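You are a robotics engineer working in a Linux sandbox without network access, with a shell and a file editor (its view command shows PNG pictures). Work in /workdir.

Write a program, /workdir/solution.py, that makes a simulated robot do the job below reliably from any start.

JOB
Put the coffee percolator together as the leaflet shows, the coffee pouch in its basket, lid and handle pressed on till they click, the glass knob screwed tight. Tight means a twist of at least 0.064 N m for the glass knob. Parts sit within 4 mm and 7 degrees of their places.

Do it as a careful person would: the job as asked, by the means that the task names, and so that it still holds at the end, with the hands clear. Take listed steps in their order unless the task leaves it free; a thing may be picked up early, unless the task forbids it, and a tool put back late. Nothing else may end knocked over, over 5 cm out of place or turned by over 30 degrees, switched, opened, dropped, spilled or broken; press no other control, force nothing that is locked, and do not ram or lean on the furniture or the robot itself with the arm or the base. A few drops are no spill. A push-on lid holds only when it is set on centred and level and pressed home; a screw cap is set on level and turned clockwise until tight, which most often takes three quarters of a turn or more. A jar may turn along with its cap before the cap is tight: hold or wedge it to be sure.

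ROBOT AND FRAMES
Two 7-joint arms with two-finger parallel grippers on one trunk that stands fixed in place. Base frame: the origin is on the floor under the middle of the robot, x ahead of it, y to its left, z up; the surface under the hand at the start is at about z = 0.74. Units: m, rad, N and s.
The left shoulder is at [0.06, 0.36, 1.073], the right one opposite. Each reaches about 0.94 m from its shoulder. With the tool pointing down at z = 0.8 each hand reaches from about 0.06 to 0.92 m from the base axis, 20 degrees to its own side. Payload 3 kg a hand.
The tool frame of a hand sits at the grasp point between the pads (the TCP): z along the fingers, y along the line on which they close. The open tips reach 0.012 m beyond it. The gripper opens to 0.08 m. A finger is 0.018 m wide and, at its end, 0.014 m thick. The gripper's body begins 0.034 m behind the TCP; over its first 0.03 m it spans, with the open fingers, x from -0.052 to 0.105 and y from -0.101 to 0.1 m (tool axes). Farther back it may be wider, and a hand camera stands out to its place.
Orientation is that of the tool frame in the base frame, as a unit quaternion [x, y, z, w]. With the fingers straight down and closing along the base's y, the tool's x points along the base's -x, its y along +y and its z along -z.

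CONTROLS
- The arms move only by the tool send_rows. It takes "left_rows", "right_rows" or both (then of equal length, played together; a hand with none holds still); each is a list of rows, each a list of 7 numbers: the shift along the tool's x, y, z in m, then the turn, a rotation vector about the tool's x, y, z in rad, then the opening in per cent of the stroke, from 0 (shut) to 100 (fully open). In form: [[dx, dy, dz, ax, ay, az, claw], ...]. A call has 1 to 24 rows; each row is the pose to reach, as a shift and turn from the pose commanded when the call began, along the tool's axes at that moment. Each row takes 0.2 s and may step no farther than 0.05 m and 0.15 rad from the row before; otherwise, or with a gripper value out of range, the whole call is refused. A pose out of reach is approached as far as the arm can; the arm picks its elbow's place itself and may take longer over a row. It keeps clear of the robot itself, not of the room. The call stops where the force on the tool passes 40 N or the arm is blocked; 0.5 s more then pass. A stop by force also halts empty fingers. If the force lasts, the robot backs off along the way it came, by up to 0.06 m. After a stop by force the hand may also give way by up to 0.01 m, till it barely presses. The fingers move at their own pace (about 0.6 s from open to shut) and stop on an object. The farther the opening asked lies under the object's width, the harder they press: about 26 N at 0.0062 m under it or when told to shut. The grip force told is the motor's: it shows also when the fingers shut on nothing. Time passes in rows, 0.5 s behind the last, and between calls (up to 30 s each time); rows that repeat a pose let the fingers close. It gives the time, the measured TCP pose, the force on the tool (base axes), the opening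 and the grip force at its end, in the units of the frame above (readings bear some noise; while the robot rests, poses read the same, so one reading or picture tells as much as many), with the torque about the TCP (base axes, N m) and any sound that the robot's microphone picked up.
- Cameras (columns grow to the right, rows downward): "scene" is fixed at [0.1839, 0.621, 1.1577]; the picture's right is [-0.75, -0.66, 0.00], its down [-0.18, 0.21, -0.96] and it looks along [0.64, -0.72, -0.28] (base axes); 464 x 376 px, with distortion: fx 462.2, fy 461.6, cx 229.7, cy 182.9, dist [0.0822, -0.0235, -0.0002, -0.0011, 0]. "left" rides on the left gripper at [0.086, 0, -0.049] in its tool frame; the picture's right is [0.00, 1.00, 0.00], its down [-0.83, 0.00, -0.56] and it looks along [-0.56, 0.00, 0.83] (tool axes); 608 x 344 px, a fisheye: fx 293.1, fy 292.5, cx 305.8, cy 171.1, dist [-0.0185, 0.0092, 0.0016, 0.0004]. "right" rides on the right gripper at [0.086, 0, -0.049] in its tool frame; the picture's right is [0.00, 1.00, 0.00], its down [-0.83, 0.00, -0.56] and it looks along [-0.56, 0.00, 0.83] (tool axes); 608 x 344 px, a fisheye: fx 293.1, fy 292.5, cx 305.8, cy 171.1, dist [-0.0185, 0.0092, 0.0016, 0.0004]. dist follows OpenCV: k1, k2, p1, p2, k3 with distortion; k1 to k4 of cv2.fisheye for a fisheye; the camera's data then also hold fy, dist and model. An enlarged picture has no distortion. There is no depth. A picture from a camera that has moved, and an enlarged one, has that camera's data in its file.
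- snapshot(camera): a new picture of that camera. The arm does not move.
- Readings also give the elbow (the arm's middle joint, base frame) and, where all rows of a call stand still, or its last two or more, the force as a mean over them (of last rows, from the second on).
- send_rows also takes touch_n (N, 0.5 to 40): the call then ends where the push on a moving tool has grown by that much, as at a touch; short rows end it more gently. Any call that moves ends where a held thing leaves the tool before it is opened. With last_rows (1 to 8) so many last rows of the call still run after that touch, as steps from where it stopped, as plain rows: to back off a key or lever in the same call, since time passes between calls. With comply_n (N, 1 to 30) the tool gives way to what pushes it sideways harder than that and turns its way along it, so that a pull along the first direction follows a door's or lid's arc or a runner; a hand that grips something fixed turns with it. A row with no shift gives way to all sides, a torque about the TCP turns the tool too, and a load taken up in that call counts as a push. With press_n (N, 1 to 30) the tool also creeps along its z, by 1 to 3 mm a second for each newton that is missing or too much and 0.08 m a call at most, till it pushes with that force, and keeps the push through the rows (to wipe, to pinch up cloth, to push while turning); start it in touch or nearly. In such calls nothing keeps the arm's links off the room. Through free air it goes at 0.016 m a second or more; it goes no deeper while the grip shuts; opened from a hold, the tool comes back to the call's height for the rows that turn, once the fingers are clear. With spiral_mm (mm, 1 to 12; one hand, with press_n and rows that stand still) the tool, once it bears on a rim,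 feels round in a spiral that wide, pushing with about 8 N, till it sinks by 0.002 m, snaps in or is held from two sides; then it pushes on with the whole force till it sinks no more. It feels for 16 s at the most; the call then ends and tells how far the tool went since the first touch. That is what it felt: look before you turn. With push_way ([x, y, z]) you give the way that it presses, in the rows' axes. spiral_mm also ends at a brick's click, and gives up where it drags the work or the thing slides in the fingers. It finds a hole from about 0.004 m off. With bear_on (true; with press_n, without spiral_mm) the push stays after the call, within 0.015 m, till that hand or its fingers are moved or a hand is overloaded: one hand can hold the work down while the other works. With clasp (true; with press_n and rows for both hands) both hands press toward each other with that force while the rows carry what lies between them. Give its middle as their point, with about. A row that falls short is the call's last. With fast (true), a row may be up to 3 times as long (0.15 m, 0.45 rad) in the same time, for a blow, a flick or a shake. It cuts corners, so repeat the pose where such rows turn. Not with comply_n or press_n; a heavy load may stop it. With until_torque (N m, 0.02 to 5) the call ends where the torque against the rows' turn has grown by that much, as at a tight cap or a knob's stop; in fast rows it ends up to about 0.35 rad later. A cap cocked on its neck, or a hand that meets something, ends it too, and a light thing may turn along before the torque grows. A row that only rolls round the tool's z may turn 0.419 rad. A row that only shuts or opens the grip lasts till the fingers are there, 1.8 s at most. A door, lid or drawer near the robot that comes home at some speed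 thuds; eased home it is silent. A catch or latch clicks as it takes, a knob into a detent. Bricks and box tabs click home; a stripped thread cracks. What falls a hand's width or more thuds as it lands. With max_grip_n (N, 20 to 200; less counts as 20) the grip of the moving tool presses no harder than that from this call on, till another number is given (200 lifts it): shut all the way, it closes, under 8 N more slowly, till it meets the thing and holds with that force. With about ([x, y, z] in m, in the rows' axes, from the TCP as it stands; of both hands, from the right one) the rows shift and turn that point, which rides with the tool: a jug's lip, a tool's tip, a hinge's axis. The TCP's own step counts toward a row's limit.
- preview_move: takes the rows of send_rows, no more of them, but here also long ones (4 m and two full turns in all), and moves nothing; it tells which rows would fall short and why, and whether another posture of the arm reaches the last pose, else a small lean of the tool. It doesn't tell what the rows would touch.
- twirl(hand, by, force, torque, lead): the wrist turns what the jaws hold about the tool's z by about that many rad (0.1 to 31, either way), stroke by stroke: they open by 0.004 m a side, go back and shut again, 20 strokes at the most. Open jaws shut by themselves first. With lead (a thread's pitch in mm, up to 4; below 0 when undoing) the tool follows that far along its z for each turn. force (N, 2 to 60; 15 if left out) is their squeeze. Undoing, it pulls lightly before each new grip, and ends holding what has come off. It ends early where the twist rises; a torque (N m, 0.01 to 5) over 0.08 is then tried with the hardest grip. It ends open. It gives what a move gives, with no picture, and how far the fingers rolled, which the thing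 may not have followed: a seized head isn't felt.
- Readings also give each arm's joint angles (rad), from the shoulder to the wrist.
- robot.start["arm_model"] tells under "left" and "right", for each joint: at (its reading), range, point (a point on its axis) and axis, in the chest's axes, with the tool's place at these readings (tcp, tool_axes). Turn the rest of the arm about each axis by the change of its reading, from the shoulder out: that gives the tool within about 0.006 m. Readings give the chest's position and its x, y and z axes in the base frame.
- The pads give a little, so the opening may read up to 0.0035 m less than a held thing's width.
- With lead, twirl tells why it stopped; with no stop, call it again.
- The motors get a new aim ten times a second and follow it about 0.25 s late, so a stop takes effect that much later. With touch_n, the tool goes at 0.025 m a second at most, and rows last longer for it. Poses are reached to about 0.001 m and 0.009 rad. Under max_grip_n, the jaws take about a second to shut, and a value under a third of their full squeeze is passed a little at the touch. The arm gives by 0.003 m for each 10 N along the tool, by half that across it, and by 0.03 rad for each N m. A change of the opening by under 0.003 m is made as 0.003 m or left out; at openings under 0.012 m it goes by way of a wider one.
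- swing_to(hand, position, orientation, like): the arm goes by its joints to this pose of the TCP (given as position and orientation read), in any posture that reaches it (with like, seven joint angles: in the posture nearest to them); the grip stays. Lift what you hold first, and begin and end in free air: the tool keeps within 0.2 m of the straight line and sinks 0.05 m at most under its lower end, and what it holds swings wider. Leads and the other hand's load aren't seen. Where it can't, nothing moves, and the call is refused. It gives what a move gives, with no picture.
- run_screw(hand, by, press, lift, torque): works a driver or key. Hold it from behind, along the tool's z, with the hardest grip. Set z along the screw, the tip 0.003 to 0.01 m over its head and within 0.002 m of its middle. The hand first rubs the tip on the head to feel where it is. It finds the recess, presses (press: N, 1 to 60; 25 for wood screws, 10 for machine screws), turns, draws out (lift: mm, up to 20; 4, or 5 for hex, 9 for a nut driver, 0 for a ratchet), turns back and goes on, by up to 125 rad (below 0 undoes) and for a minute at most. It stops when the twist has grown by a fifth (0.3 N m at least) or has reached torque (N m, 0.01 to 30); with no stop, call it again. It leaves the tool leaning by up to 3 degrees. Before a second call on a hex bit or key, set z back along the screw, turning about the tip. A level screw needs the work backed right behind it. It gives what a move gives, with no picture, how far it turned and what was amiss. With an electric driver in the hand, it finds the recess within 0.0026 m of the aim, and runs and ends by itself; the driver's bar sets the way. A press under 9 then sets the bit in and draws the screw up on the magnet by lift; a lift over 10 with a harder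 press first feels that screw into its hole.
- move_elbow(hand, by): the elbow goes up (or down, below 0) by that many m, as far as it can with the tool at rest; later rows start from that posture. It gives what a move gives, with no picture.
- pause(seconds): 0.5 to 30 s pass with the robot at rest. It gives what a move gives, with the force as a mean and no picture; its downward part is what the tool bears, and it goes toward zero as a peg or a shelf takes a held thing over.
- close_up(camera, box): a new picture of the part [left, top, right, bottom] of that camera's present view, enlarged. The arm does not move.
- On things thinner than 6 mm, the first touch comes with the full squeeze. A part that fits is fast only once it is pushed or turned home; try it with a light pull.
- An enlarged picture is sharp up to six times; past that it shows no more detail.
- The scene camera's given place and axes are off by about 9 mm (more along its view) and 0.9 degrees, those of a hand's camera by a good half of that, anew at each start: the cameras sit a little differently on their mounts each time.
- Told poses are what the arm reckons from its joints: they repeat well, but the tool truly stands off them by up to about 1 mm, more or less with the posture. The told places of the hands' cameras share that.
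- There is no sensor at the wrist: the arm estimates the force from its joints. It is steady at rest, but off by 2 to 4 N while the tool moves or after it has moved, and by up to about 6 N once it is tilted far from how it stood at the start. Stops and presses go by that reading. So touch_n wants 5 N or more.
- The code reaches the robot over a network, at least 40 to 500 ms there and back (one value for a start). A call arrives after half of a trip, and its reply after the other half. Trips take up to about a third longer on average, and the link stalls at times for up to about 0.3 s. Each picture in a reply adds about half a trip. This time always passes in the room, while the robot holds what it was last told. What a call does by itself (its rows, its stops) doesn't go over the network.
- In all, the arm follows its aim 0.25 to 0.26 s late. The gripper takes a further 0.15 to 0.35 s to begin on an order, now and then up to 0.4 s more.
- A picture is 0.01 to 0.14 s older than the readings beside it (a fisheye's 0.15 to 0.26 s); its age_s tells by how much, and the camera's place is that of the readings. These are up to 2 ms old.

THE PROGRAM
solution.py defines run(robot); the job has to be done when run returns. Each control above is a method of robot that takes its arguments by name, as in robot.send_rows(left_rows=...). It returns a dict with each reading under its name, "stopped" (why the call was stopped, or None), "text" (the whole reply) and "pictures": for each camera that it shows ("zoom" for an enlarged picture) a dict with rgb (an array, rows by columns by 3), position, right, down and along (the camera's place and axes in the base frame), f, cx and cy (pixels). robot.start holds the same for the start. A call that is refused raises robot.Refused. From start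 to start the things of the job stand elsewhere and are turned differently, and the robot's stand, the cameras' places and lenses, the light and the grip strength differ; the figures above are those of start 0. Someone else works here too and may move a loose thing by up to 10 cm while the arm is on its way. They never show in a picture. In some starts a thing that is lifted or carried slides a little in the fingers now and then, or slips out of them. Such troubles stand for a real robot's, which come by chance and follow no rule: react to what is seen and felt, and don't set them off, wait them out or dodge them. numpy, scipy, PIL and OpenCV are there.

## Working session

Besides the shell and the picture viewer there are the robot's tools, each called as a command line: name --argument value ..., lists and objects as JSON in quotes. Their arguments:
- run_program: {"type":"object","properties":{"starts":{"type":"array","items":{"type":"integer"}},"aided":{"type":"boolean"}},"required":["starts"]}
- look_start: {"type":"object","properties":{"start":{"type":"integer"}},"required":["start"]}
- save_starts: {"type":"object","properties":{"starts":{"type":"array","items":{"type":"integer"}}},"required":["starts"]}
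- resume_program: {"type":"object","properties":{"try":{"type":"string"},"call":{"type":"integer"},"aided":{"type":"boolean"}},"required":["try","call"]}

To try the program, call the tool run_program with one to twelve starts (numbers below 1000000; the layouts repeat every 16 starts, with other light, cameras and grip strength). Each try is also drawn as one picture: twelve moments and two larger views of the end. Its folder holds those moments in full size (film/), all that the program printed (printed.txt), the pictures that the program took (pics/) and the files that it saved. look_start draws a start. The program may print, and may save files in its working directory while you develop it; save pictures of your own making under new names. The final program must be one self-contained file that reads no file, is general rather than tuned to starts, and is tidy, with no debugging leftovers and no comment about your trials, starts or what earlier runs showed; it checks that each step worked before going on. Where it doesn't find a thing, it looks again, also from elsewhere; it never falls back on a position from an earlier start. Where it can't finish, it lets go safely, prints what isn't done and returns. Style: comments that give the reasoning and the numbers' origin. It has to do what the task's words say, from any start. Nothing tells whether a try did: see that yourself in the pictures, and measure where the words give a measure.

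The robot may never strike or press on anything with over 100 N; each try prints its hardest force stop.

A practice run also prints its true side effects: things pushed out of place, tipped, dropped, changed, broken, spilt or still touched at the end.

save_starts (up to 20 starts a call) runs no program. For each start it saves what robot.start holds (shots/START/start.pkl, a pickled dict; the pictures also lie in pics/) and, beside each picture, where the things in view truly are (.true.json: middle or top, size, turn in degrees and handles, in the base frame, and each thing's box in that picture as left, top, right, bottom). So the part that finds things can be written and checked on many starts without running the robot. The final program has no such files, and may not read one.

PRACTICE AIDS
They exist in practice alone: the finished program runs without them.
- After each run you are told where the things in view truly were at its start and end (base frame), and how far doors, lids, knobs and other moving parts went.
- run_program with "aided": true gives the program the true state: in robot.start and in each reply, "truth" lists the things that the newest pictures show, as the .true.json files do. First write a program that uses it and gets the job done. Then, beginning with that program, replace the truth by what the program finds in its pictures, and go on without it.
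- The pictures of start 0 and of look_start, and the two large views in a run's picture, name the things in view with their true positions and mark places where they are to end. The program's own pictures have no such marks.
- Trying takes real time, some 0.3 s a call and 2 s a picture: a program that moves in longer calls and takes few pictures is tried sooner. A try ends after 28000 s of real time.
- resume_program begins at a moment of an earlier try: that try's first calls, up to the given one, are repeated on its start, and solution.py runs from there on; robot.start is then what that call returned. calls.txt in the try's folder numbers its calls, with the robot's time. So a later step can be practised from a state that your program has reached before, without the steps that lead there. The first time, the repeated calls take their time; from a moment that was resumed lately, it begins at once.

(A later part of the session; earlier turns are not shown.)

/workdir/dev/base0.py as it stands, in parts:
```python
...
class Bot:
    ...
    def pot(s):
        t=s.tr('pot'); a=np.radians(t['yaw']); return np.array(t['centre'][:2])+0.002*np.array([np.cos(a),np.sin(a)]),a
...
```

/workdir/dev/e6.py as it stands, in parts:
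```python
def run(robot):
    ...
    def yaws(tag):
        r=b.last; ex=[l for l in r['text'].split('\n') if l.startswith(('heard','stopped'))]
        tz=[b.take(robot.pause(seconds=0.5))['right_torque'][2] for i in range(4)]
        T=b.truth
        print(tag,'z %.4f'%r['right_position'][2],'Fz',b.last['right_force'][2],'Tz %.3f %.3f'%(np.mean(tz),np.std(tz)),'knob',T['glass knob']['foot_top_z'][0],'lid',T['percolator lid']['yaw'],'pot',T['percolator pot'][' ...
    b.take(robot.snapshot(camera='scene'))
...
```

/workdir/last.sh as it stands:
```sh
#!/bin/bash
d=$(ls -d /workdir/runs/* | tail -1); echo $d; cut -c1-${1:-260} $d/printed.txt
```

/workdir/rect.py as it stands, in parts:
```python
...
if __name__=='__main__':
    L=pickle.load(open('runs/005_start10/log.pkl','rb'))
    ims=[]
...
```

View /tmp/a.png

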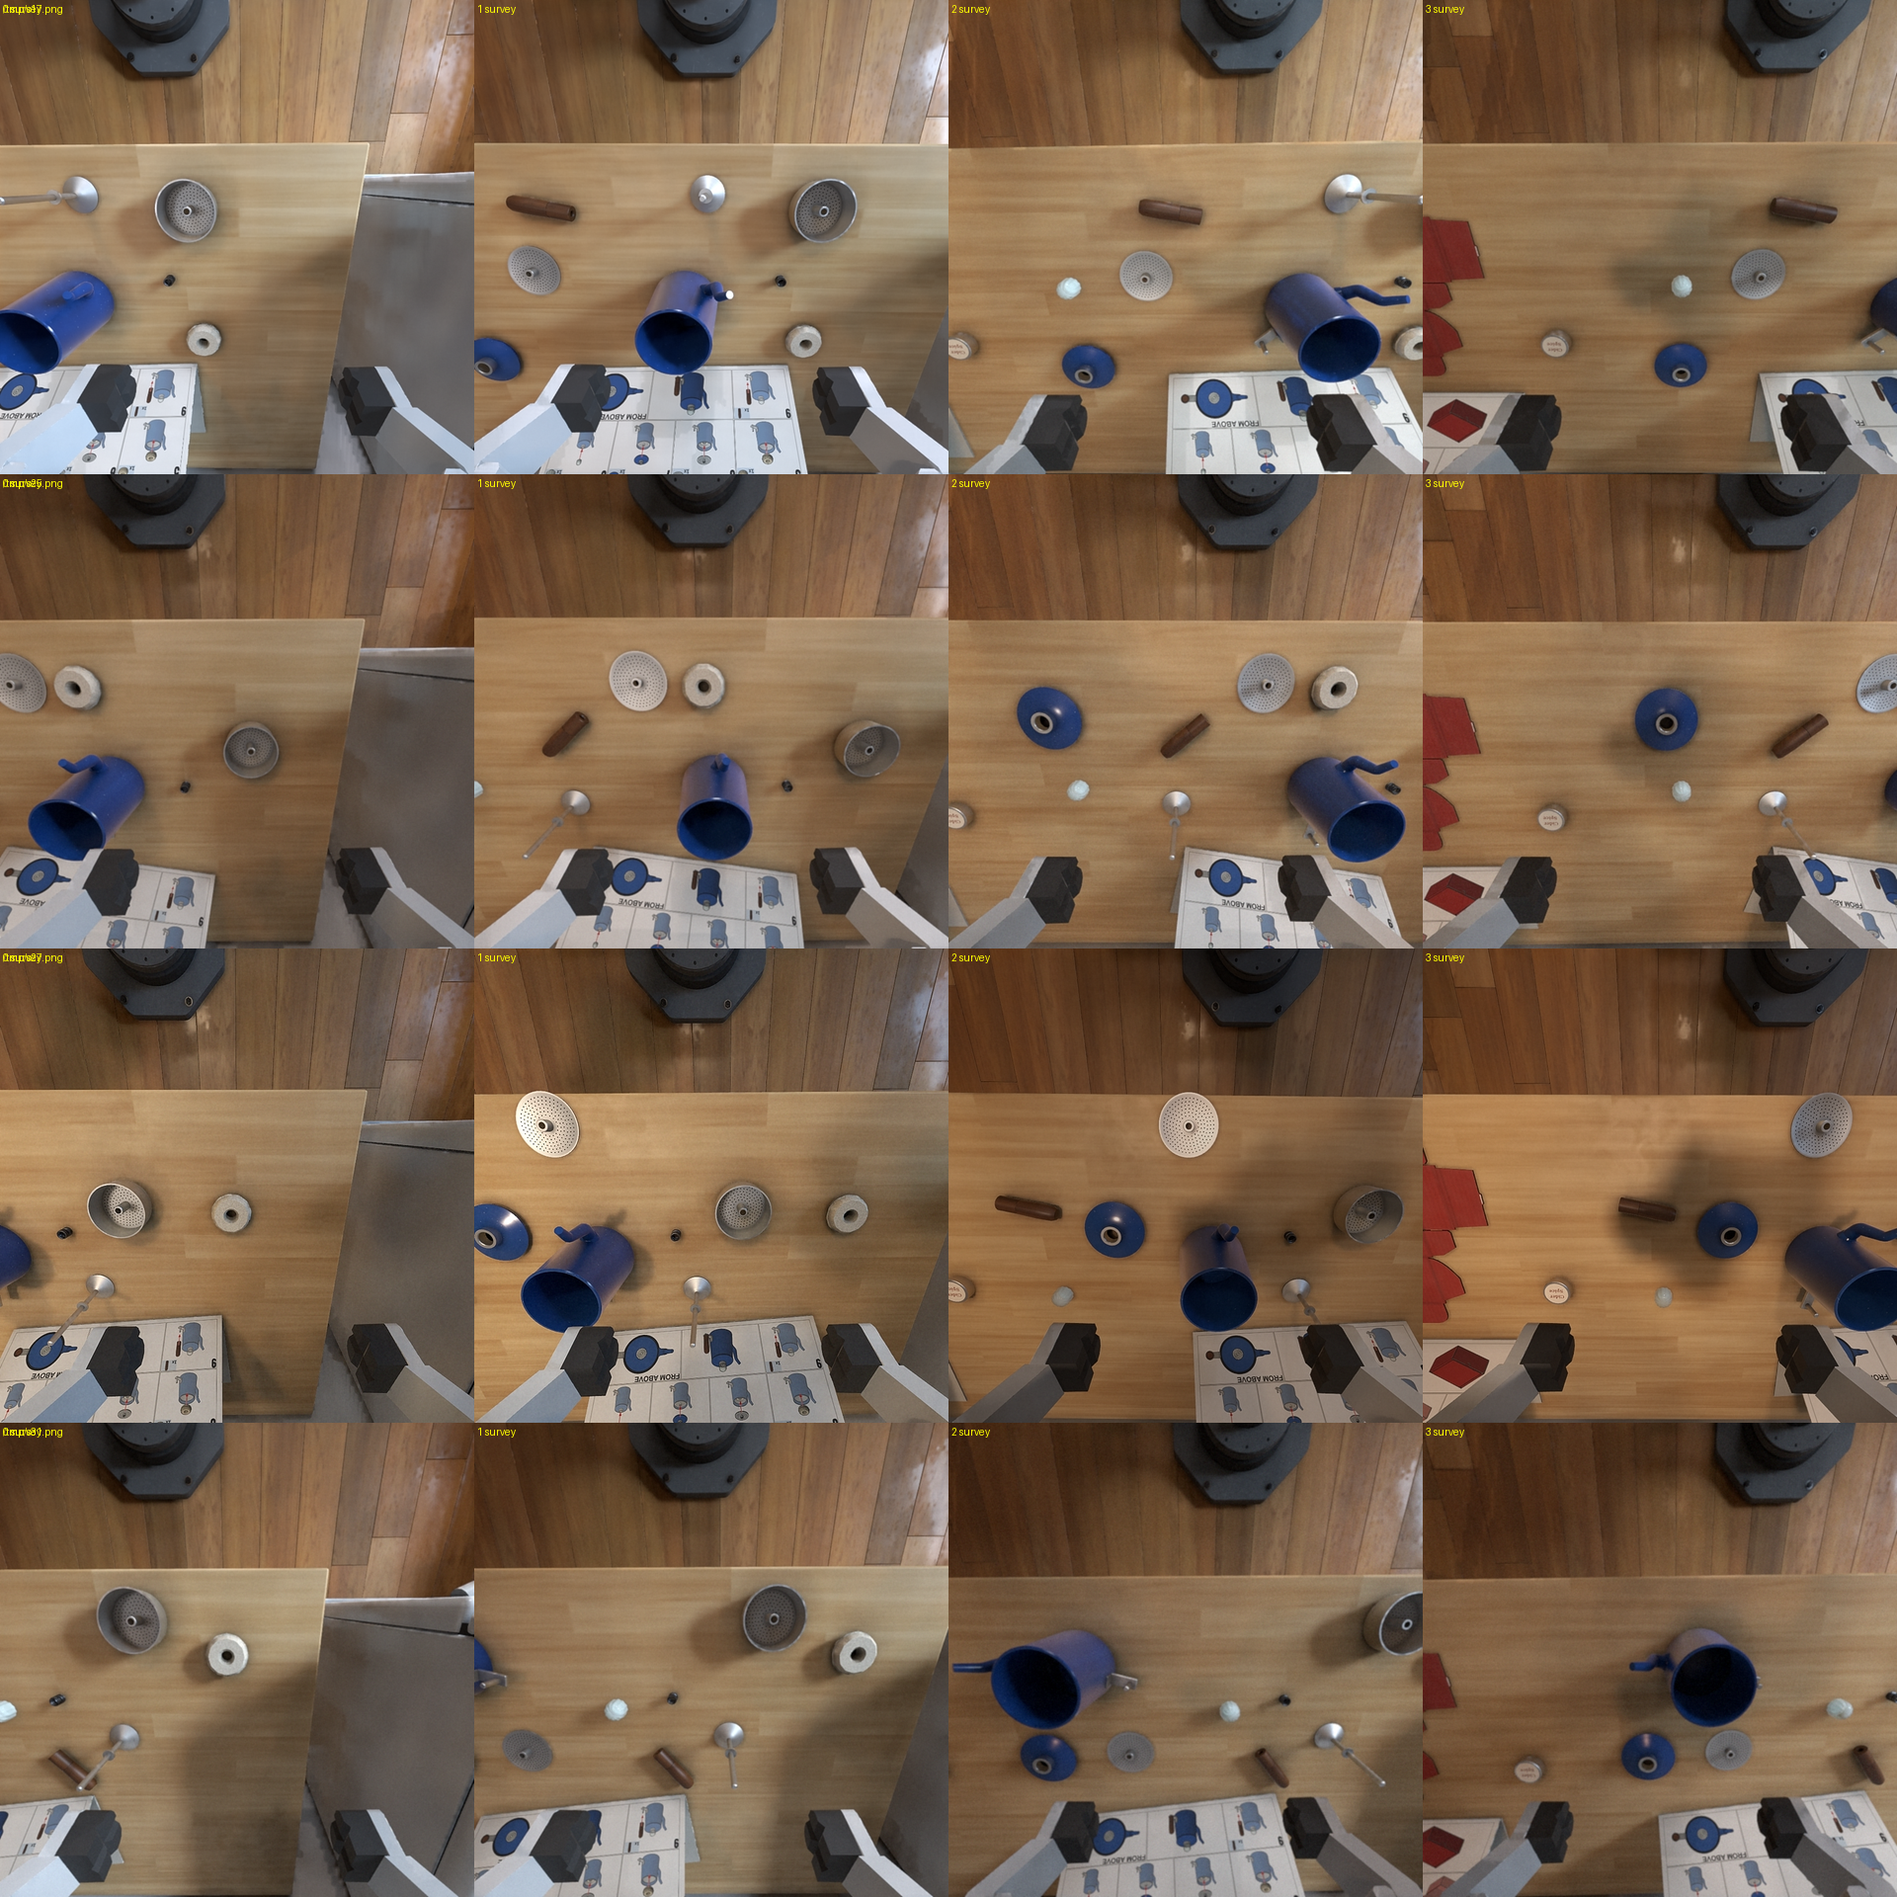

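```bash
cd /workdir/src && cat > a_head.py <<'E'
"""Put the coffee percolator together.

The leaflet's order is: stem into the well of the pot, then spring, basket, pouch and spreader
plate down the stem, lid pressed on, knob screwed into the lid, handle pressed onto its pin.

Every part is round, so each is described by its cross-section and found by laying the edges of
that shape over the pictures of the hand cameras. Each part is measured three times: on the
table to grip it, in the fingers to aim it, and in its place to check it.

Units are m, rad and N in the base frame, except where a table says mm.
"""
from dataclasses import dataclass, replace

import cv2
import numpy as np
from scipy.optimize import least_squares
from scipy.spatial.transform import Rotation

MM = 0.001
TABLE = 0.74  # height of the table top, from the task
UP = np.array([0.0, 0.0, 1.0])


def unit(v):
    return v / (np.linalg.norm(v, axis=-1, keepdims=True) + 1e-12)


def turn(vector):
    """The matrix of a rotation vector."""
    return Rotation.from_rotvec(vector).as_matrix()


def heading(angle):
    """The level unit vector at this angle from the base's x."""
    return np.array([np.cos(angle), np.sin(angle), 0.0])


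def bearing(v):
    return float(np.arctan2(v[1], v[0]))


def wrap(angle):
    return (angle + np.pi) % (2 * np.pi) - np.pi


def gap(a, b):
    """The level distance between points."""
    return np.linalg.norm(np.asarray(a)[..., :2] - np.asarray(b)[..., :2], axis=-1)


def at_height(point, z):
    return np.array([point[0], point[1], z])


def square_to(axis):
    """Two unit vectors that make a right-handed frame with the axis."""
    first = unit(np.cross(np.eye(3)[np.argmin(np.abs(axis))], axis))
    return first, np.cross(axis, first)


@dataclass(frozen=True)
class Place:
    """Where a round part is: the middle of its foot, the way its axis points, and how well
    that matched the picture (0 to 1)."""
    foot: np.ndarray
    axis: np.ndarray
    match: float = 0.0

    def frame(self):
        return np.column_stack([*square_to(self.axis), self.axis])

    def along(self, distance):
        return self.foot + distance * self.axis

E
cat > b_vision.py <<'E'

# ---------------------------------------------------------------------------------- shapes


class Lathe:
    """A solid of revolution, given by its cross-section: (radius, height) in mm, out along the
    bottom, up the outside, in over the top and down the bore."""

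    CELL = 0.25 * MM

    def __init__(self, *section):
        self.section = np.array(section, float) * MM
        self.radius, self.height = self.section.max(axis=0)
        solid = np.zeros((int(self.height / self.CELL) + 5, int(self.radius / self.CELL) + 5), np.uint8)
        cv2.fillPoly(solid, [np.round(self.section / self.CELL + [0, 2]).astype(np.int32)], 1)
        # Shaved by a cell, so that a point on the surface doesn't hide itself.
        self.solid = cv2.erode(solid, np.ones((3, 3), np.uint8)) > 0
        self.sides = np.roll(self.section, -1, axis=0) - self.section
        self.normals = unit(self.sides[:, ::-1] * [1, -1])

    def hides(self, place, points, eye):
        """Which of the points this solid hides from the eye."""
        frame = place.frame()
        start = (points - place.foot) @ frame
        way = unit(eye - points) @ frame
        steps = np.arange(0.7 * MM, np.hypot(2 * self.radius, self.height), 0.8 * MM)
        x, y, z = (start[:, k, None] + way[:, k, None] * steps for k in range(3))
        rows = np.clip(z / self.CELL + 2.5, 0, self.solid.shape[0] - 1).astype(int)
        columns = np.minimum(np.hypot(x, y) / self.CELL + 0.5, self.solid.shape[1] - 1).astype(int)
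        return self.solid[rows, columns].any(axis=1)

    def edges(self, place, eye, spacing):
        """Points on the edges that show from the eye, and the edges' directions there."""
        frame = place.frame()
        ex, ey, ez = (eye - place.foot) @ frame
        out, toward = np.hypot(ex, ey) + 1e-9, np.arctan2(ey, ex)
        points, ways = [], []
        for k, (r, z) in enumerate(self.section):
            before, after = self.normals[k - 1], self.normals[k]
            if r > 0:
                # A corner of the section is a circle. A sharp one always shows as an edge, a
                # blunt one only where the surface turns away from the eye.
                count = max(12, int(2 * np.pi * r / spacing))
                angle = toward + (np.arange(count) + 0.5) * 2 * np.pi / count
                sight = np.column_stack([out * np.cos(angle - toward) - r, np.full(count, ez - z)])
                first, second = sight @ before > 0, sight @ after > 0
                angle = angle[(first | second) if before @ after < 0.77 else (first != second)]
                points.append(np.column_stack([r * np.cos(angle), r * np.sin(angle), 0 * angle + z]))
                ways.append(np.column_stack([-np.sin(angle), np.cos(angle), 0 * angle]))
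            if after[0] > 0.05:
                # An outward side is a cone, whose outline is two straight lines.
                cosine = (r - after[1] * (ez - z) / after[0]) / out
                count = int(np.linalg.norm(self.sides[k]) / spacing + 0.5)
                if abs(cosine) < 1 and count:
                    line = self.section[k] + (np.arange(count)[:, None] + 0.5) / count * self.sides[k]
                    for angle in toward + np.array([-1, 1]) * np.arccos(cosine):
                        plane = np.array([heading(angle), UP])
                        points.append(line @ plane)
                        ways.append(np.tile(unit(self.sides[k]) @ plane, (count, 1)))
        points, ways = place.foot + np.vstack(points) @ frame.T, np.vstack(ways) @ frame.T
        shown = ~self.hides(place, points, eye)
        return points[shown], ways[shown]


# -------------------------------------------------------------------------------- pictures


def sample(image, pixels):
    """The image's values at these pixels; zero outside it."""
    shape = pixels.shape[:-1]
    flat = np.clip(pixels.reshape(-1, 2), -9, 9999).astype(np.float32)
    # OpenCV's remap takes fewer than 32768 points a row.
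    padded = np.vstack([flat, np.zeros((-len(flat) % 256 + 256, 2), np.float32)]).reshape(-1, 256, 2)
    values = cv2.remap(image, padded, None, cv2.INTER_LINEAR)
    return values.reshape(-1, *image.shape[2:])[:len(flat)].reshape(*shape, *image.shape[2:])


class View:
    """An enlarged picture, which is a plain pinhole's, and the place of its camera."""

    # A step in the logarithm of the light of this much a pixel counts as half an edge. The
    # wood's grain and the soft shadows stay well under it.
    EDGE = 0.022

    def __init__(self, picture, mount):
        self.picture = picture
        self.focal = picture["f"]
        self.centre = np.array([picture["cx"], picture["cy"]])
        self.remount(mount)
        # With logarithms, an edge counts as much in the dark pot as in the sun.
        self.light = np.log(cv2.GaussianBlur(picture["rgb"].astype(np.float32), (0, 0), 0.8) + 10)
        dx, dy = (cv2.Sobel(self.light, -1, k, 1 - k, scale=1 / 8) for k in (1, 0))
        self.slopes = np.dstack([(dx * dx).mean(2), (dx * dy).mean(2), (dy * dy).mean(2)])
        self.fields = {}

    def remount(self, mount):
        """Correct the told place of the camera by a shift and a turn along its own axes."""
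        told = np.array([self.picture[k] for k in ("right", "down", "along")])
        self.eye = self.picture["position"] + mount[:3] @ told
        self.axes = turn(mount[3:]).T @ told

    def pixels(self, points):
        local = (points - self.eye) @ self.axes.T
        return self.centre + self.focal * local[..., :2] / np.maximum(local[..., 2:], 1e-3)

    def pixel_size(self, point):
        return max((point - self.eye) @ self.axes[2], 0.03) / self.focal

    def shows(self, points):
        pixels = self.pixels(points)
        return ((pixels > 2) & (pixels < np.array(self.light.shape[1::-1]) - 3)).all(axis=-1)

    def across(self, points, ways):
        """In the picture, the unit normals of edges that run these ways."""
        run = unit(self.pixels(points + MM * ways) - self.pixels(points))
        return run[:, ::-1] * [1, -1]

    def field(self, blur):
        """Each pixel's edge as a vector at twice its angle and at most 1 long, smeared over
        about blur pixels. Along a line it adds up; on dots and noise it cancels."""
        blur = max(1, round(blur))
        if blur not in self.fields:
            xx, xy, yy = cv2.split(self.slopes)
            field = np.dstack([xx - yy, 2 * xy]) / (xx + yy + self.EDGE ** 2)[..., None]
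            field = cv2.GaussianBlur(field, (0, 0), blur) * np.hypot(1, blur / 1.5)
            self.fields[blur] = field / np.maximum(1, np.linalg.norm(field, axis=2, keepdims=True))
        return self.fields[blur]

    def support(self, points, ways, shifts, step):
        """For each shift of these edges, how well the picture bears them out (0 to 1)."""
        nx, ny = self.across(points, ways).T
        field = self.field(0.5 * step / self.pixel_size(points.mean(axis=0)))
        found = sample(field, self.pixels(points + shifts[:, None]))
        return (found[..., 0] * (nx * nx - ny * ny) + found[..., 1] * 2 * nx * ny).mean(axis=1)

    def nearest_edges(self, points, ways, reach):
        """For each point, the best edge of its direction within reach pixels: where it is, its
        normal, and its strength (0 for none)."""
        pixels, normals = self.pixels(points), self.across(points, ways)
        offsets = np.arange(-np.ceil(reach) - 1, np.ceil(reach) + 1.5)
        xx, xy, yy = np.moveaxis(sample(self.slopes, pixels[:, None] + offsets[:, None] * normals[:, None]), 2, 0)
        nx, ny = normals[:, :1], normals[:, 1:]
        energy = np.maximum(xx * nx * nx + 2 * xy * nx * ny + yy * ny * ny, 0)
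        strength = energy / (energy + self.EDGE ** 2) * (energy > 0.8 * (xx + yy))
        left, middle, right = (np.sqrt(energy[:, k:len(offsets) - 2 + k]) for k in range(3))
        peak = (middle >= left) & (middle > right)
        offsets = offsets[1:-1] + peak * 0.5 * (right - left) / np.where(peak, 2 * middle - left - right, 1)
        strength = strength[:, 1:-1] * peak
        pick = np.arange(len(points)), np.argmax(strength * np.exp(-(offsets / reach) ** 2), axis=1)
        return pixels + offsets[pick][:, None] * normals, normals, strength[pick]


def visible_edges(view, shape, place, spacing, screens):
    """The shape's edges, less those behind screens: functions of points and the eye."""
    points, ways = shape.edges(place, view.eye, spacing)
    shown = view.shows(points)
    for screen in screens:
        shown &= ~screen(points, view.eye)
    return points[shown], ways[shown]


def fit(views, shape, place, slack, lean=0.0, screens=(), reach=2 * MM):
    """Move the shape from a place that is right within about reach till its edges lie on those
    in the views. slack (x, y, z) and lean tell how far it can truly be off in each way; zero
    holds it. The result's match is the share of its edges that were found."""
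    slack = np.array([*slack, lean, lean]) + 1e-9
    first, sideways = place, np.array(square_to(place.axis))
    middle = first.along(shape.height / 2)

    def moved(change):
        spin = turn(change[3:] @ sideways)
        return lambda points: middle + change[:3] + (points - middle) @ spin.T

    change, match = np.zeros(5), 0.0
    for share in (1, 0.7, 0.5, 0.3, 0.15, 0, 0):
        rows, misses, hits = [np.diag(1 / slack)], [-change / slack], []
        for view in views:
            size = view.pixel_size(middle)
            points, ways = visible_edges(view, shape, place, 5 * size, screens)
            if len(points) < 12:
                continue
            span = max(1.8, share * reach / size)
            found, normals, strength = view.nearest_edges(points, ways, span)
            miss = ((found - view.pixels(points)) * normals).sum(axis=1)
            # Neighbouring points share their errors, so each counts as good to 2 pixels only.
            weight = np.sqrt(strength / (1 + (miss / (0.4 * span)) ** 2)) / 2
            slopes = [((view.pixels(moved(nudge)(points)) - view.pixels(points)) * normals).sum(axis=1) / 1e-5
                      for nudge in 1e-5 * np.eye(5)]
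            rows.append(np.column_stack(slopes) * weight[:, None])
            misses.append(miss * weight)
            hits.append((strength > 0.25) & (np.abs(miss) < max(1.2, 0.35 * MM / size)))
        if not hits:
            return replace(first, match=0.0)
        change = change + slack * np.linalg.lstsq(np.vstack(rows) * slack, np.concatenate(misses), rcond=None)[0]
        place = Place(moved(change)(first.foot), turn(change[3:] @ sideways) @ first.axis)
        match = float(np.concatenate(hits).mean())
    return replace(place, match=match)


def grid(spans, step):
    """Shifts in steps over a box with these half sizes."""
    lines = [np.arange(-round(span / step), round(span / step) + 1) * step for span in spans]
    return np.stack(np.meshgrid(*lines, indexing="ij"), axis=-1).reshape(-1, len(spans))


def locate(views, shape, place, spans, lean=0.0, screens=(), slack=None):
    """Find the shape within spans (x, y, z) of the place: try a grid of shifts, then fit from
    the best few."""
    step = max(0.7 * MM, max(spans) / 14)
    shifts = grid(spans, step)
    scores = np.zeros(len(shifts))
    for view in views:
        points, ways = visible_edges(view, shape, place, (shape.radius + shape.height) / 16, screens)
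        if len(points):
            scores += view.support(points, ways, shifts, step)
    results = []
    for _ in range(3):
        shift = shifts[np.argmax(scores)]
        scores[np.linalg.norm(shifts - shift, axis=1) < 2.1 * step] = -1
        results.append(fit(views, shape, replace(place, foot=place.foot + shift),
                           spans if slack is None else slack, lean, screens, reach=1.5 * step))
    return max(results, key=lambda result: result.match)

E
cat > c_parts.py <<'E'

POT = Lathe((0, 0), (55, 0), (56, 3), (49.5, 138), (46.5, 138), (53, 4), (0, 4))
RIM = Lathe((46.5, 137), (49.5, 137), (49.5, 138), (46.5, 138))
STEM = Lathe((0, 0), (26, 0), (26, 3), (4, 19), (4, 59), (9, 59), (9, 62), (4, 62), (4, 141), (3, 142), (0, 142))
SPRING = Lathe((5.75, 0), (8, 0), (8, 18), (5.75, 18))
BASKET = Lathe((4.75, 0), (40.5, 0), (42.5, 40), (40.5, 40), (39, 2), (7, 2), (7, 36), (4.75, 36))
POUCH = Lathe((9, 0), (25, 0), (30, 13), (25, 26), (11, 26), (8.5, 20))
PLATE = Lathe((4.75, 0), (43.5, 0), (43.5, 2), (8, 2), (8, 16), (4.75, 16))
LID = Lathe((44, 0), (46, 0), (46, 7), (50, 7), (50, 10), (16, 19), (16, 32), (10.75, 32), (10.75, 15), (44, 7))
KNOB = Lathe((0, 0), (10, 0), (10, 6), (15.5, 6), (15.5, 21), (13, 28), (7, 32), (0, 33))
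HANDLE = Lathe((4.5, 0), (11, 0), (11.5, 30), (13, 65), (13, 78), (9, 91), (0, 91), (0, 30), (4.5, 30))
E
cat > /workdir/dev/vt.py <<'E'
import sys,pickle,glob,time,re
import numpy as np,cv2
np.set_printoptions(precision=4,suppress=True,linewidth=170)
def load(*names):
    src=''.join(open('/workdir/src/'+n).read() for n in names); exec(compile(src,'src','exec'),globals())
import os
load(*sorted(f for f in os.listdir('/workdir/src') if re.match(r'[a-y]_.*\.py$',f)))
def draw(view,items,size=608,tag=''):
    k=size/view.picture['rgb'].shape[1]
    im=cv2.resize(view.picture['rgb'],None,fx=k,fy=k,interpolation=cv2.INTER_CUBIC if k>1 else cv2.INTER_AREA)
    for shape,place,*scr in items:
        P,W=visible_edges(view,shape,place,7*view.pixel_size(place.foot)/k,scr[0] if scr else ())
        if not len(P): continue
        f,n,s=view.nearest_edges(P,W,1.8)
        for u,ss in zip(view.pixels(P),s):
            cv2.circle(im,tuple(np.round(((u+.5)*k-.5)*16).astype(int).tolist()),10,(0,255,0) if ss>.25 else (255,0,0),-1,cv2.LINE_AA,4)
    cv2.putText(im,tag,(4,16),0,0.5,(255,255,0)); return im
def show(ims,cols,out='/tmp/a.png'):
    h=max(i.shape[0] for i in ims); w=max(i.shape[1] for i in ims)
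    M=np.zeros((h*((len(ims)+cols-1)//cols),w*cols,3),np.uint8)
    for k,i in enumerate(ims): M[k//cols*h:k//cols*h+i.shape[0],k%cols*w:k%cols*w+i.shape[1]]=i
    cv2.imwrite(out,M[...,::-1])
def truth(e,k):
    return [t for t in e['r']['truth'] if t['name'].endswith(k) and 'burner' not in t['name']][0]
def log(run): return pickle.load(open(glob.glob('/workdir/runs/'+run)[0]+'/log.pkl','rb'))
E
cat > /tmp/t1.py <<'E'
exec(open('/workdir/dev/vt.py').read())
L=log('015_start0'); ims=[]
SH={'pot':POT,'stem':STEM,'spring':SPRING,'basket':BASKET,'pouch':POUCH,'plate':PLATE,'lid':LID,'knob':KNOB,'handle':HANDLE}
for e in L:
    k=e['tag'].split()[-1]
    if k not in SH: continue
    t=truth(e,k); v=View(e['pic'],np.zeros(6)); t0=time.time()
    pl=Place(at_height(t['centre'],TABLE),UP)
    if k=='handle':
        a=-heading(np.radians(t['yaw'])); pl=Place(np.array(t['centre'])-a*.0455,a)
    r=locate([v],SH[k],pl,(.012,.012,0),slack=(.01,.01,.005),lean=.02)
    print(k,(r.foot-pl.foot)*1e3,r.axis,r.match,time.time()-t0)
    ims.append(draw(v,[(SH[k],r)],640,k))
show(ims,3)
E
python3 /tmp/t1.py
```

```text
pot [ 0.8417  0.6166 -0.8227] [0.0029 0.007  1.    ] 0.777511961722488 0.0793142318725586
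stem [-0.9069 -0.8241  0.262 ] [0.001 0.007 1.   ] 0.8485915492957746 0.06058001518249512
spring [ 0.0586 -0.1253 -3.0415] [-0.0383  0.0213  0.999 ] 0.9072847682119205 0.04293012619018555
basket [-0.9392 -0.1428 -0.1036] [-0.0015  0.008   1.    ] 0.7439446366782007 0.09431862831115723
pouch [-1.9171 -0.3118  3.4156] [-0.0043 -0.0095  0.9999] 0.5241779497098646 0.06165170669555664
plate [ 3.7951 -1.7541 -1.0357] [-0.0101 -0.0017  0.9999] 0.8636363636363636 0.05959725379943848
lid [ 3.8283 -1.6989 -2.6135] [ 0.0004 -0.0052  1.    ] 0.8409090909090909 0.08482146263122559
knob [ 1.3664 -1.0799  5.1939] [-0.0078 -0.0212  0.9997] 0.6271929824561403 0.04414057731628418
handle [ 5.9968  1.1423 -3.3829] [-0.004  -1.      0.0022] 0.6008771929824561 0.04644775390625
```

View /tmp/a.png

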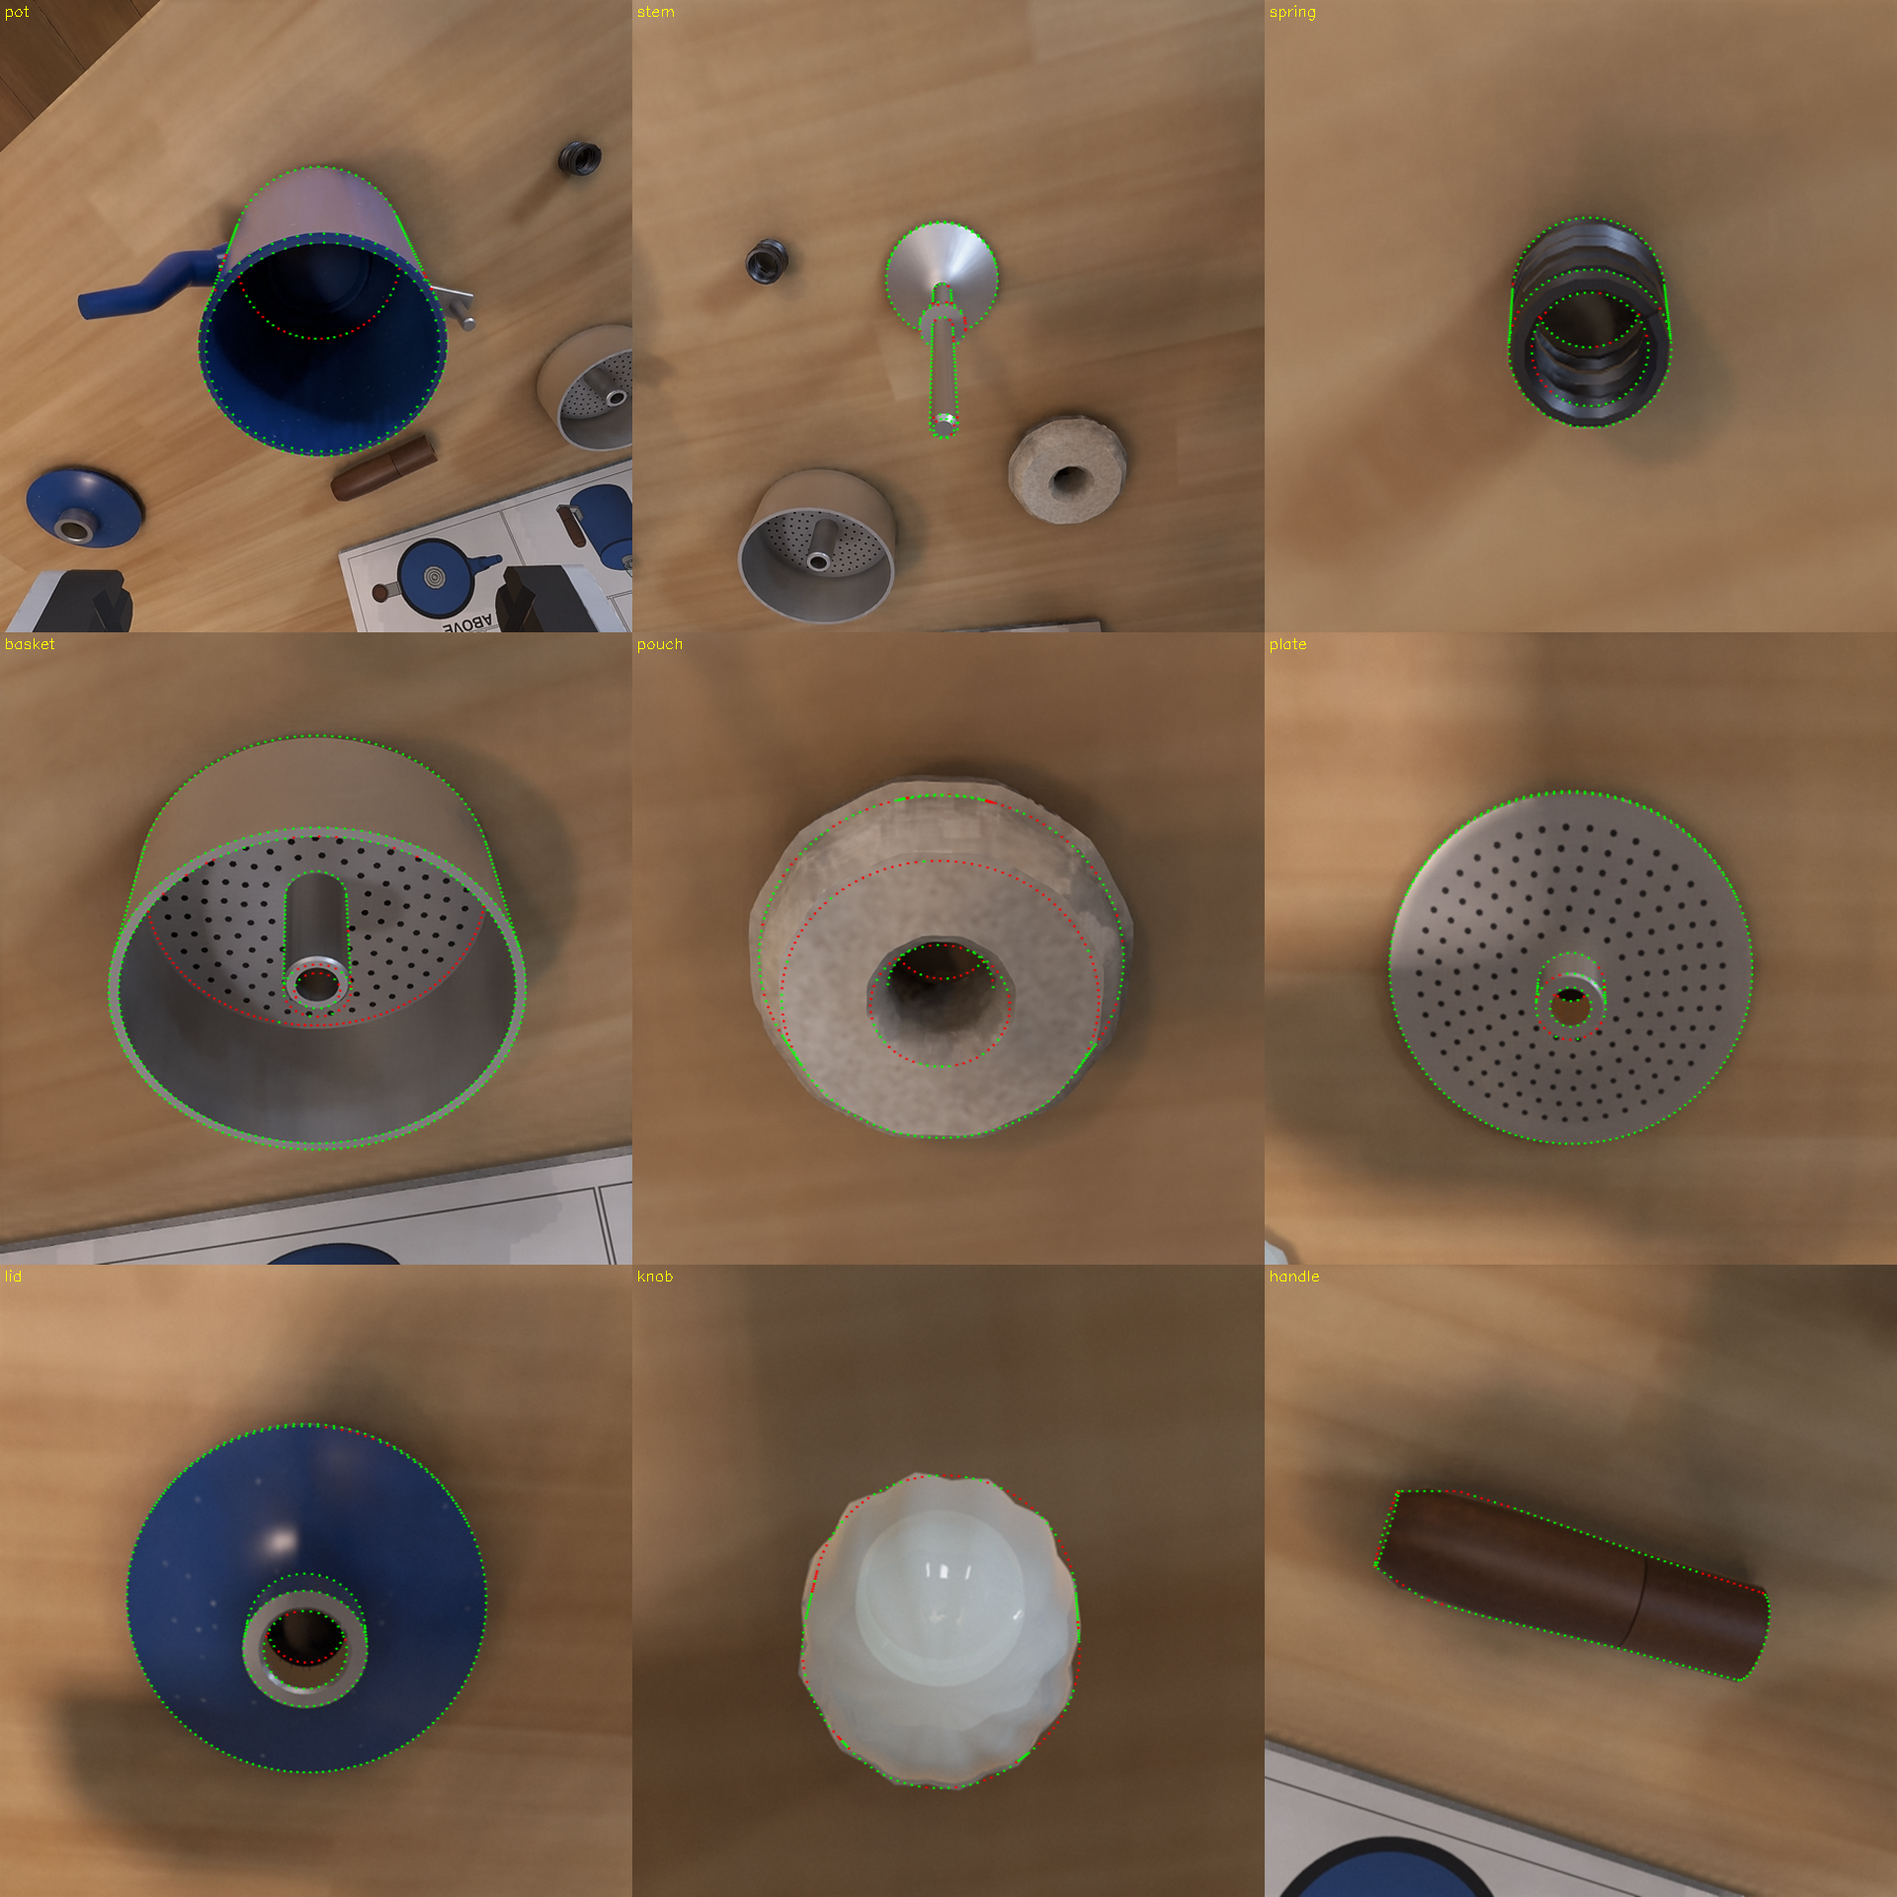

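```bash
cd /workdir && cat > /tmp/t2.py <<'E'
exec(open('/workdir/dev/vt.py').read())
def calib(views,pot,rim,free_scale=False):
    mount=np.zeros(6); spans=(.015,.015,0)
    for it in range(3):
        C=[];M=[]
        for v in views:
            v.remount(mount)
            r=locate([v],rim,Place(pot,UP),spans,slack=(.01,.01,.01)); M.append(r.match)
            C.append(v.axes@(r.along(.138)-v.eye))
        def res(x):
            o=[]
            for v,c in zip(views,C):
                v.remount(x[:6]); o.append((v.eye+(1+x[8]*free_scale)*c@v.axes-[x[6],x[7],.878+x[9]])/.0003)
            return np.r_[np.concatenate(o),x[:3]/.005,x[3:6]/.009,x[8]/.01,x[9]/.0005]
        s=least_squares(res,np.r_[mount,pot[:2],0,0],x_scale=1e-3); mount=s.x[:6]; pot=at_height(s.x[6:8],TABLE); spans=(.002,.002,0)
    return mount,pot,s,M
if __name__=='__main__':
  out={}
  for st in (0,2,6,15):
    L=log('015_start%d'%st)
    for h in('left','right'):
        E=[e for e in L if e['tag']=='cal' and e['cam']==h]
        if not E: continue
        t=truth(E[0],'pot'); pot=at_height(t['centre'],TABLE)+.002*heading(np.radians(t['yaw']))
        V=[View(e['pic'],np.zeros(6)) for e in E]
        for fs in (0,1):
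            m,p,s,M=calib(V,pot,RIM,fs)
            print(st,h,np.round(m*1e3,2),np.round((p-pot)*1e3,2),np.round(s.x[8:]*1e3,2),'rms',np.round(.3*np.sqrt((s.fun[:-8]**2).mean()),3),np.round(M,2))
        out[st,h]=m
  print(np.round(.3*s.fun[:-8].reshape(-1,3),2))
  pickle.dump(out,open('/tmp/mounts.pkl','wb'))
  ims=[]
  for v in V[2:5]:
    v.remount(m); ims.append(draw(v,[(RIM,fit([v],RIM,Place(p,UP),(.01,.01,.01)))],640))
  show(ims,3)
E
python3 /tmp/t2.py
```

```text
0 left [0.   0.27 0.19 1.34 2.81 7.91] [-0.23  0.61  0.  ] [ 0. -0.] rms 0.193 [0.59 0.56 0.53 0.49 0.58 0.59 0.69]
0 left [-0.31  0.18  0.43  1.26  4.14  9.2 ] [-0.2   0.63  0.  ] [-0.72  0.  ] rms 0.255 [0.58 0.59 0.52 0.49 0.57 0.58 0.68]
0 right [ 3.88 -1.96 -3.85  3.92 -2.07 -6.16] [-0.25  0.7   0.  ] [-0.   -0.01] rms 0.173 [0.53 0.54 0.49 0.46 0.55 0.61 0.59]
0 right [ 3.86 -2.   -3.23  4.   -2.05 -6.13] [-0.23  0.7   0.  ] [-2.93 -0.01] rms 0.141 [0.53 0.55 0.49 0.45 0.55 0.6  0.59]
2 right [ -7.42  -3.78  -0.37 -19.17   0.61  11.76] [-0.69  0.1   0.  ] [0.   0.01] rms 0.632 [0.4  0.4  0.36 0.42 0.35 0.39 0.41]
2 right [-9.56 -1.03 -1.38 -4.77 12.62  4.62] [-0.97 -0.35  0.  ] [ 3.23 -0.01] rms 0.721 [0.33 0.43 0.38 0.4  0.36 0.35 0.42]
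6 left [ 5.84 -2.03 -3.3  -3.41  1.26  7.01] [0.04 0.96 0.  ] [ 0.   -0.02] rms 0.504 [0.39 0.38 0.4  0.35 0.37 0.37 0.31]
6 left [ 6.5  -1.99 -4.52 -3.99 -1.87 11.27] [0.41 1.63 0.  ] [ 5.64 -0.02] rms 0.632 [0.4  0.43 0.44 0.36 0.4  0.43 0.35]
6 right [-1.79  4.92 -0.03 19.03 -4.11  4.43] [0.84 0.06 0.  ] [ 0.   -0.05] rms 0.932 [0.38 0.36 0.4  0.38 0.38 0.35 0.38]
6 right [ -0.49   4.85   0.8   19.57 -11.48  13.96] [0.95 0.05 0.  ] [-4.25 -0.05] rms 0.899 [0.37 0.38 0.39 0.38 0.38 0.36 0.38]
15 right [ 1.04  4.49  2.85  5.34  1.64 -1.1 ] [-0.02  0.05  0.  ] [ 0. -0.] rms 0.486 [0.6  0.55 0.56 0.49 0.55 0.63 0.65]
15 right [ 0.16  5.24 -0.39  5.72  7.04 -4.06] [-0.1   0.23  0.  ] [10.64 -0.03] rms 0.43 [0.61 0.51 0.47 0.48 0.39 0.56 0.61]
[[ 0.15  0.51  0.18]
 [ 0.2   0.   -0.47]
 [ 0.06  0.14  1.02]
 [ 0.09 -0.77  0.39]
 [-0.18  0.48 -0.94]
 [-0.38  0.03 -0.19]
 [ 0.06 -0.4   0.01]]
```

View /tmp/a.png

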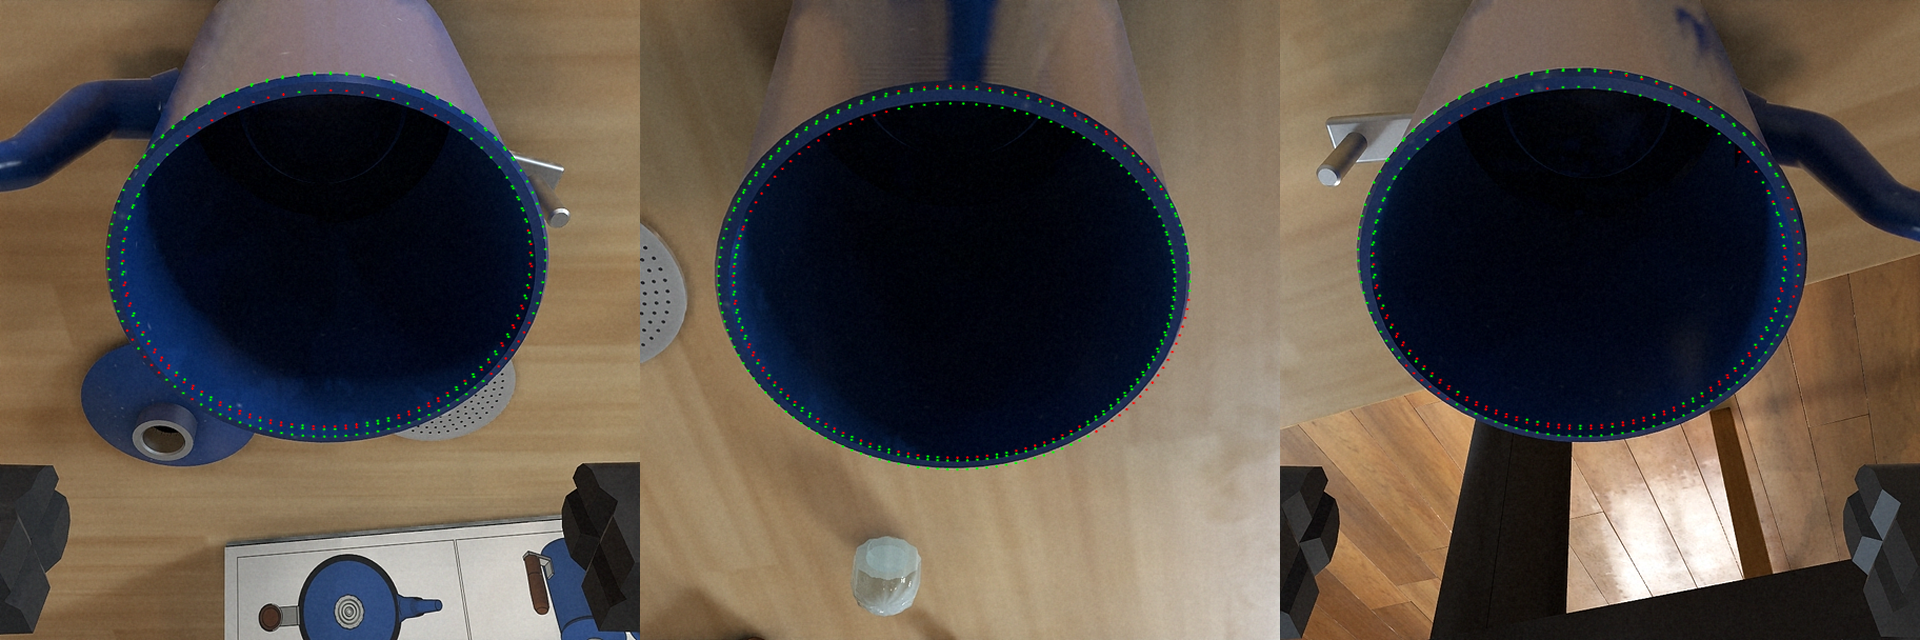

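```bash
cd /workdir && cat > /tmp/t3.py <<'E'
exec(open('/workdir/dev/vt.py').read())
import json
S={}
for s in range(16):
    for c in('scene','left','right'):
        for t in json.load(open(f'shots/{s}/pics/000_{c}.true.json'))['things']: S.setdefault(t['name'],{}).setdefault(tuple(t['size']),set()).add(s)
for k,v in S.items(): print(k,v if len(v)>1 else list(v))
M=pickle.load(open('/tmp/mounts.pkl','rb')); ims=[]
for st,h,i in((0,'right',2),(0,'left',4),(2,'right',2),(6,'left',2),(15,'right',2)):
    e=[e for e in log('015_start%d'%st) if e['tag']=='cal' and e['cam']==h][i]
    v=View(e['pic'],M[st,h]); t=truth(e,'pot'); pot=at_height(t['centre'],TABLE)+.002*heading(np.radians(t['yaw']))
    r=locate([v],RIM,Place(pot,UP),(.003,.003,0),slack=(.01,.01,.01)); c=r.along(.138)
    a=bearing(v.eye-c)+np.linspace(-np.pi/2,1.5*np.pi,1500); rr=np.arange(54,43,-.05)*MM
    P=c+rr[:,None,None]*np.stack([np.cos(a),np.sin(a),0*a],-1)
    im=sample(np.ascontiguousarray(e['pic']['rgb']),v.pixels(P)); im=(255*(im/255.)**.6).astype(np.uint8)
    for q in range(44,54): im[int(round((54-q)/.05)),::12]=(255,255,0); cv2.putText(im,str(q),(0,int((54-q)/.05)+4),0,.4,(255,255,0))
    ims.append(im)
show(ims,1)
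E
python3 /tmp/t3.py
```

```text
percolator pot [(0.196, 0.112, 0.138)]
pump stem [(0.052, 0.052, 0.142)]
basket spring [(0.016, 0.016, 0.018)]
coffee basket [(0.085, 0.085, 0.04)]
coffee pouch [(0.06, 0.06, 0.026)]
spreader plate [(0.087, 0.087, 0.016)]
percolator lid [(0.1, 0.1, 0.032)]
glass knob [(0.032, 0.032, 0.033)]
wooden handle [(0.026, 0.026, 0.091)]
```

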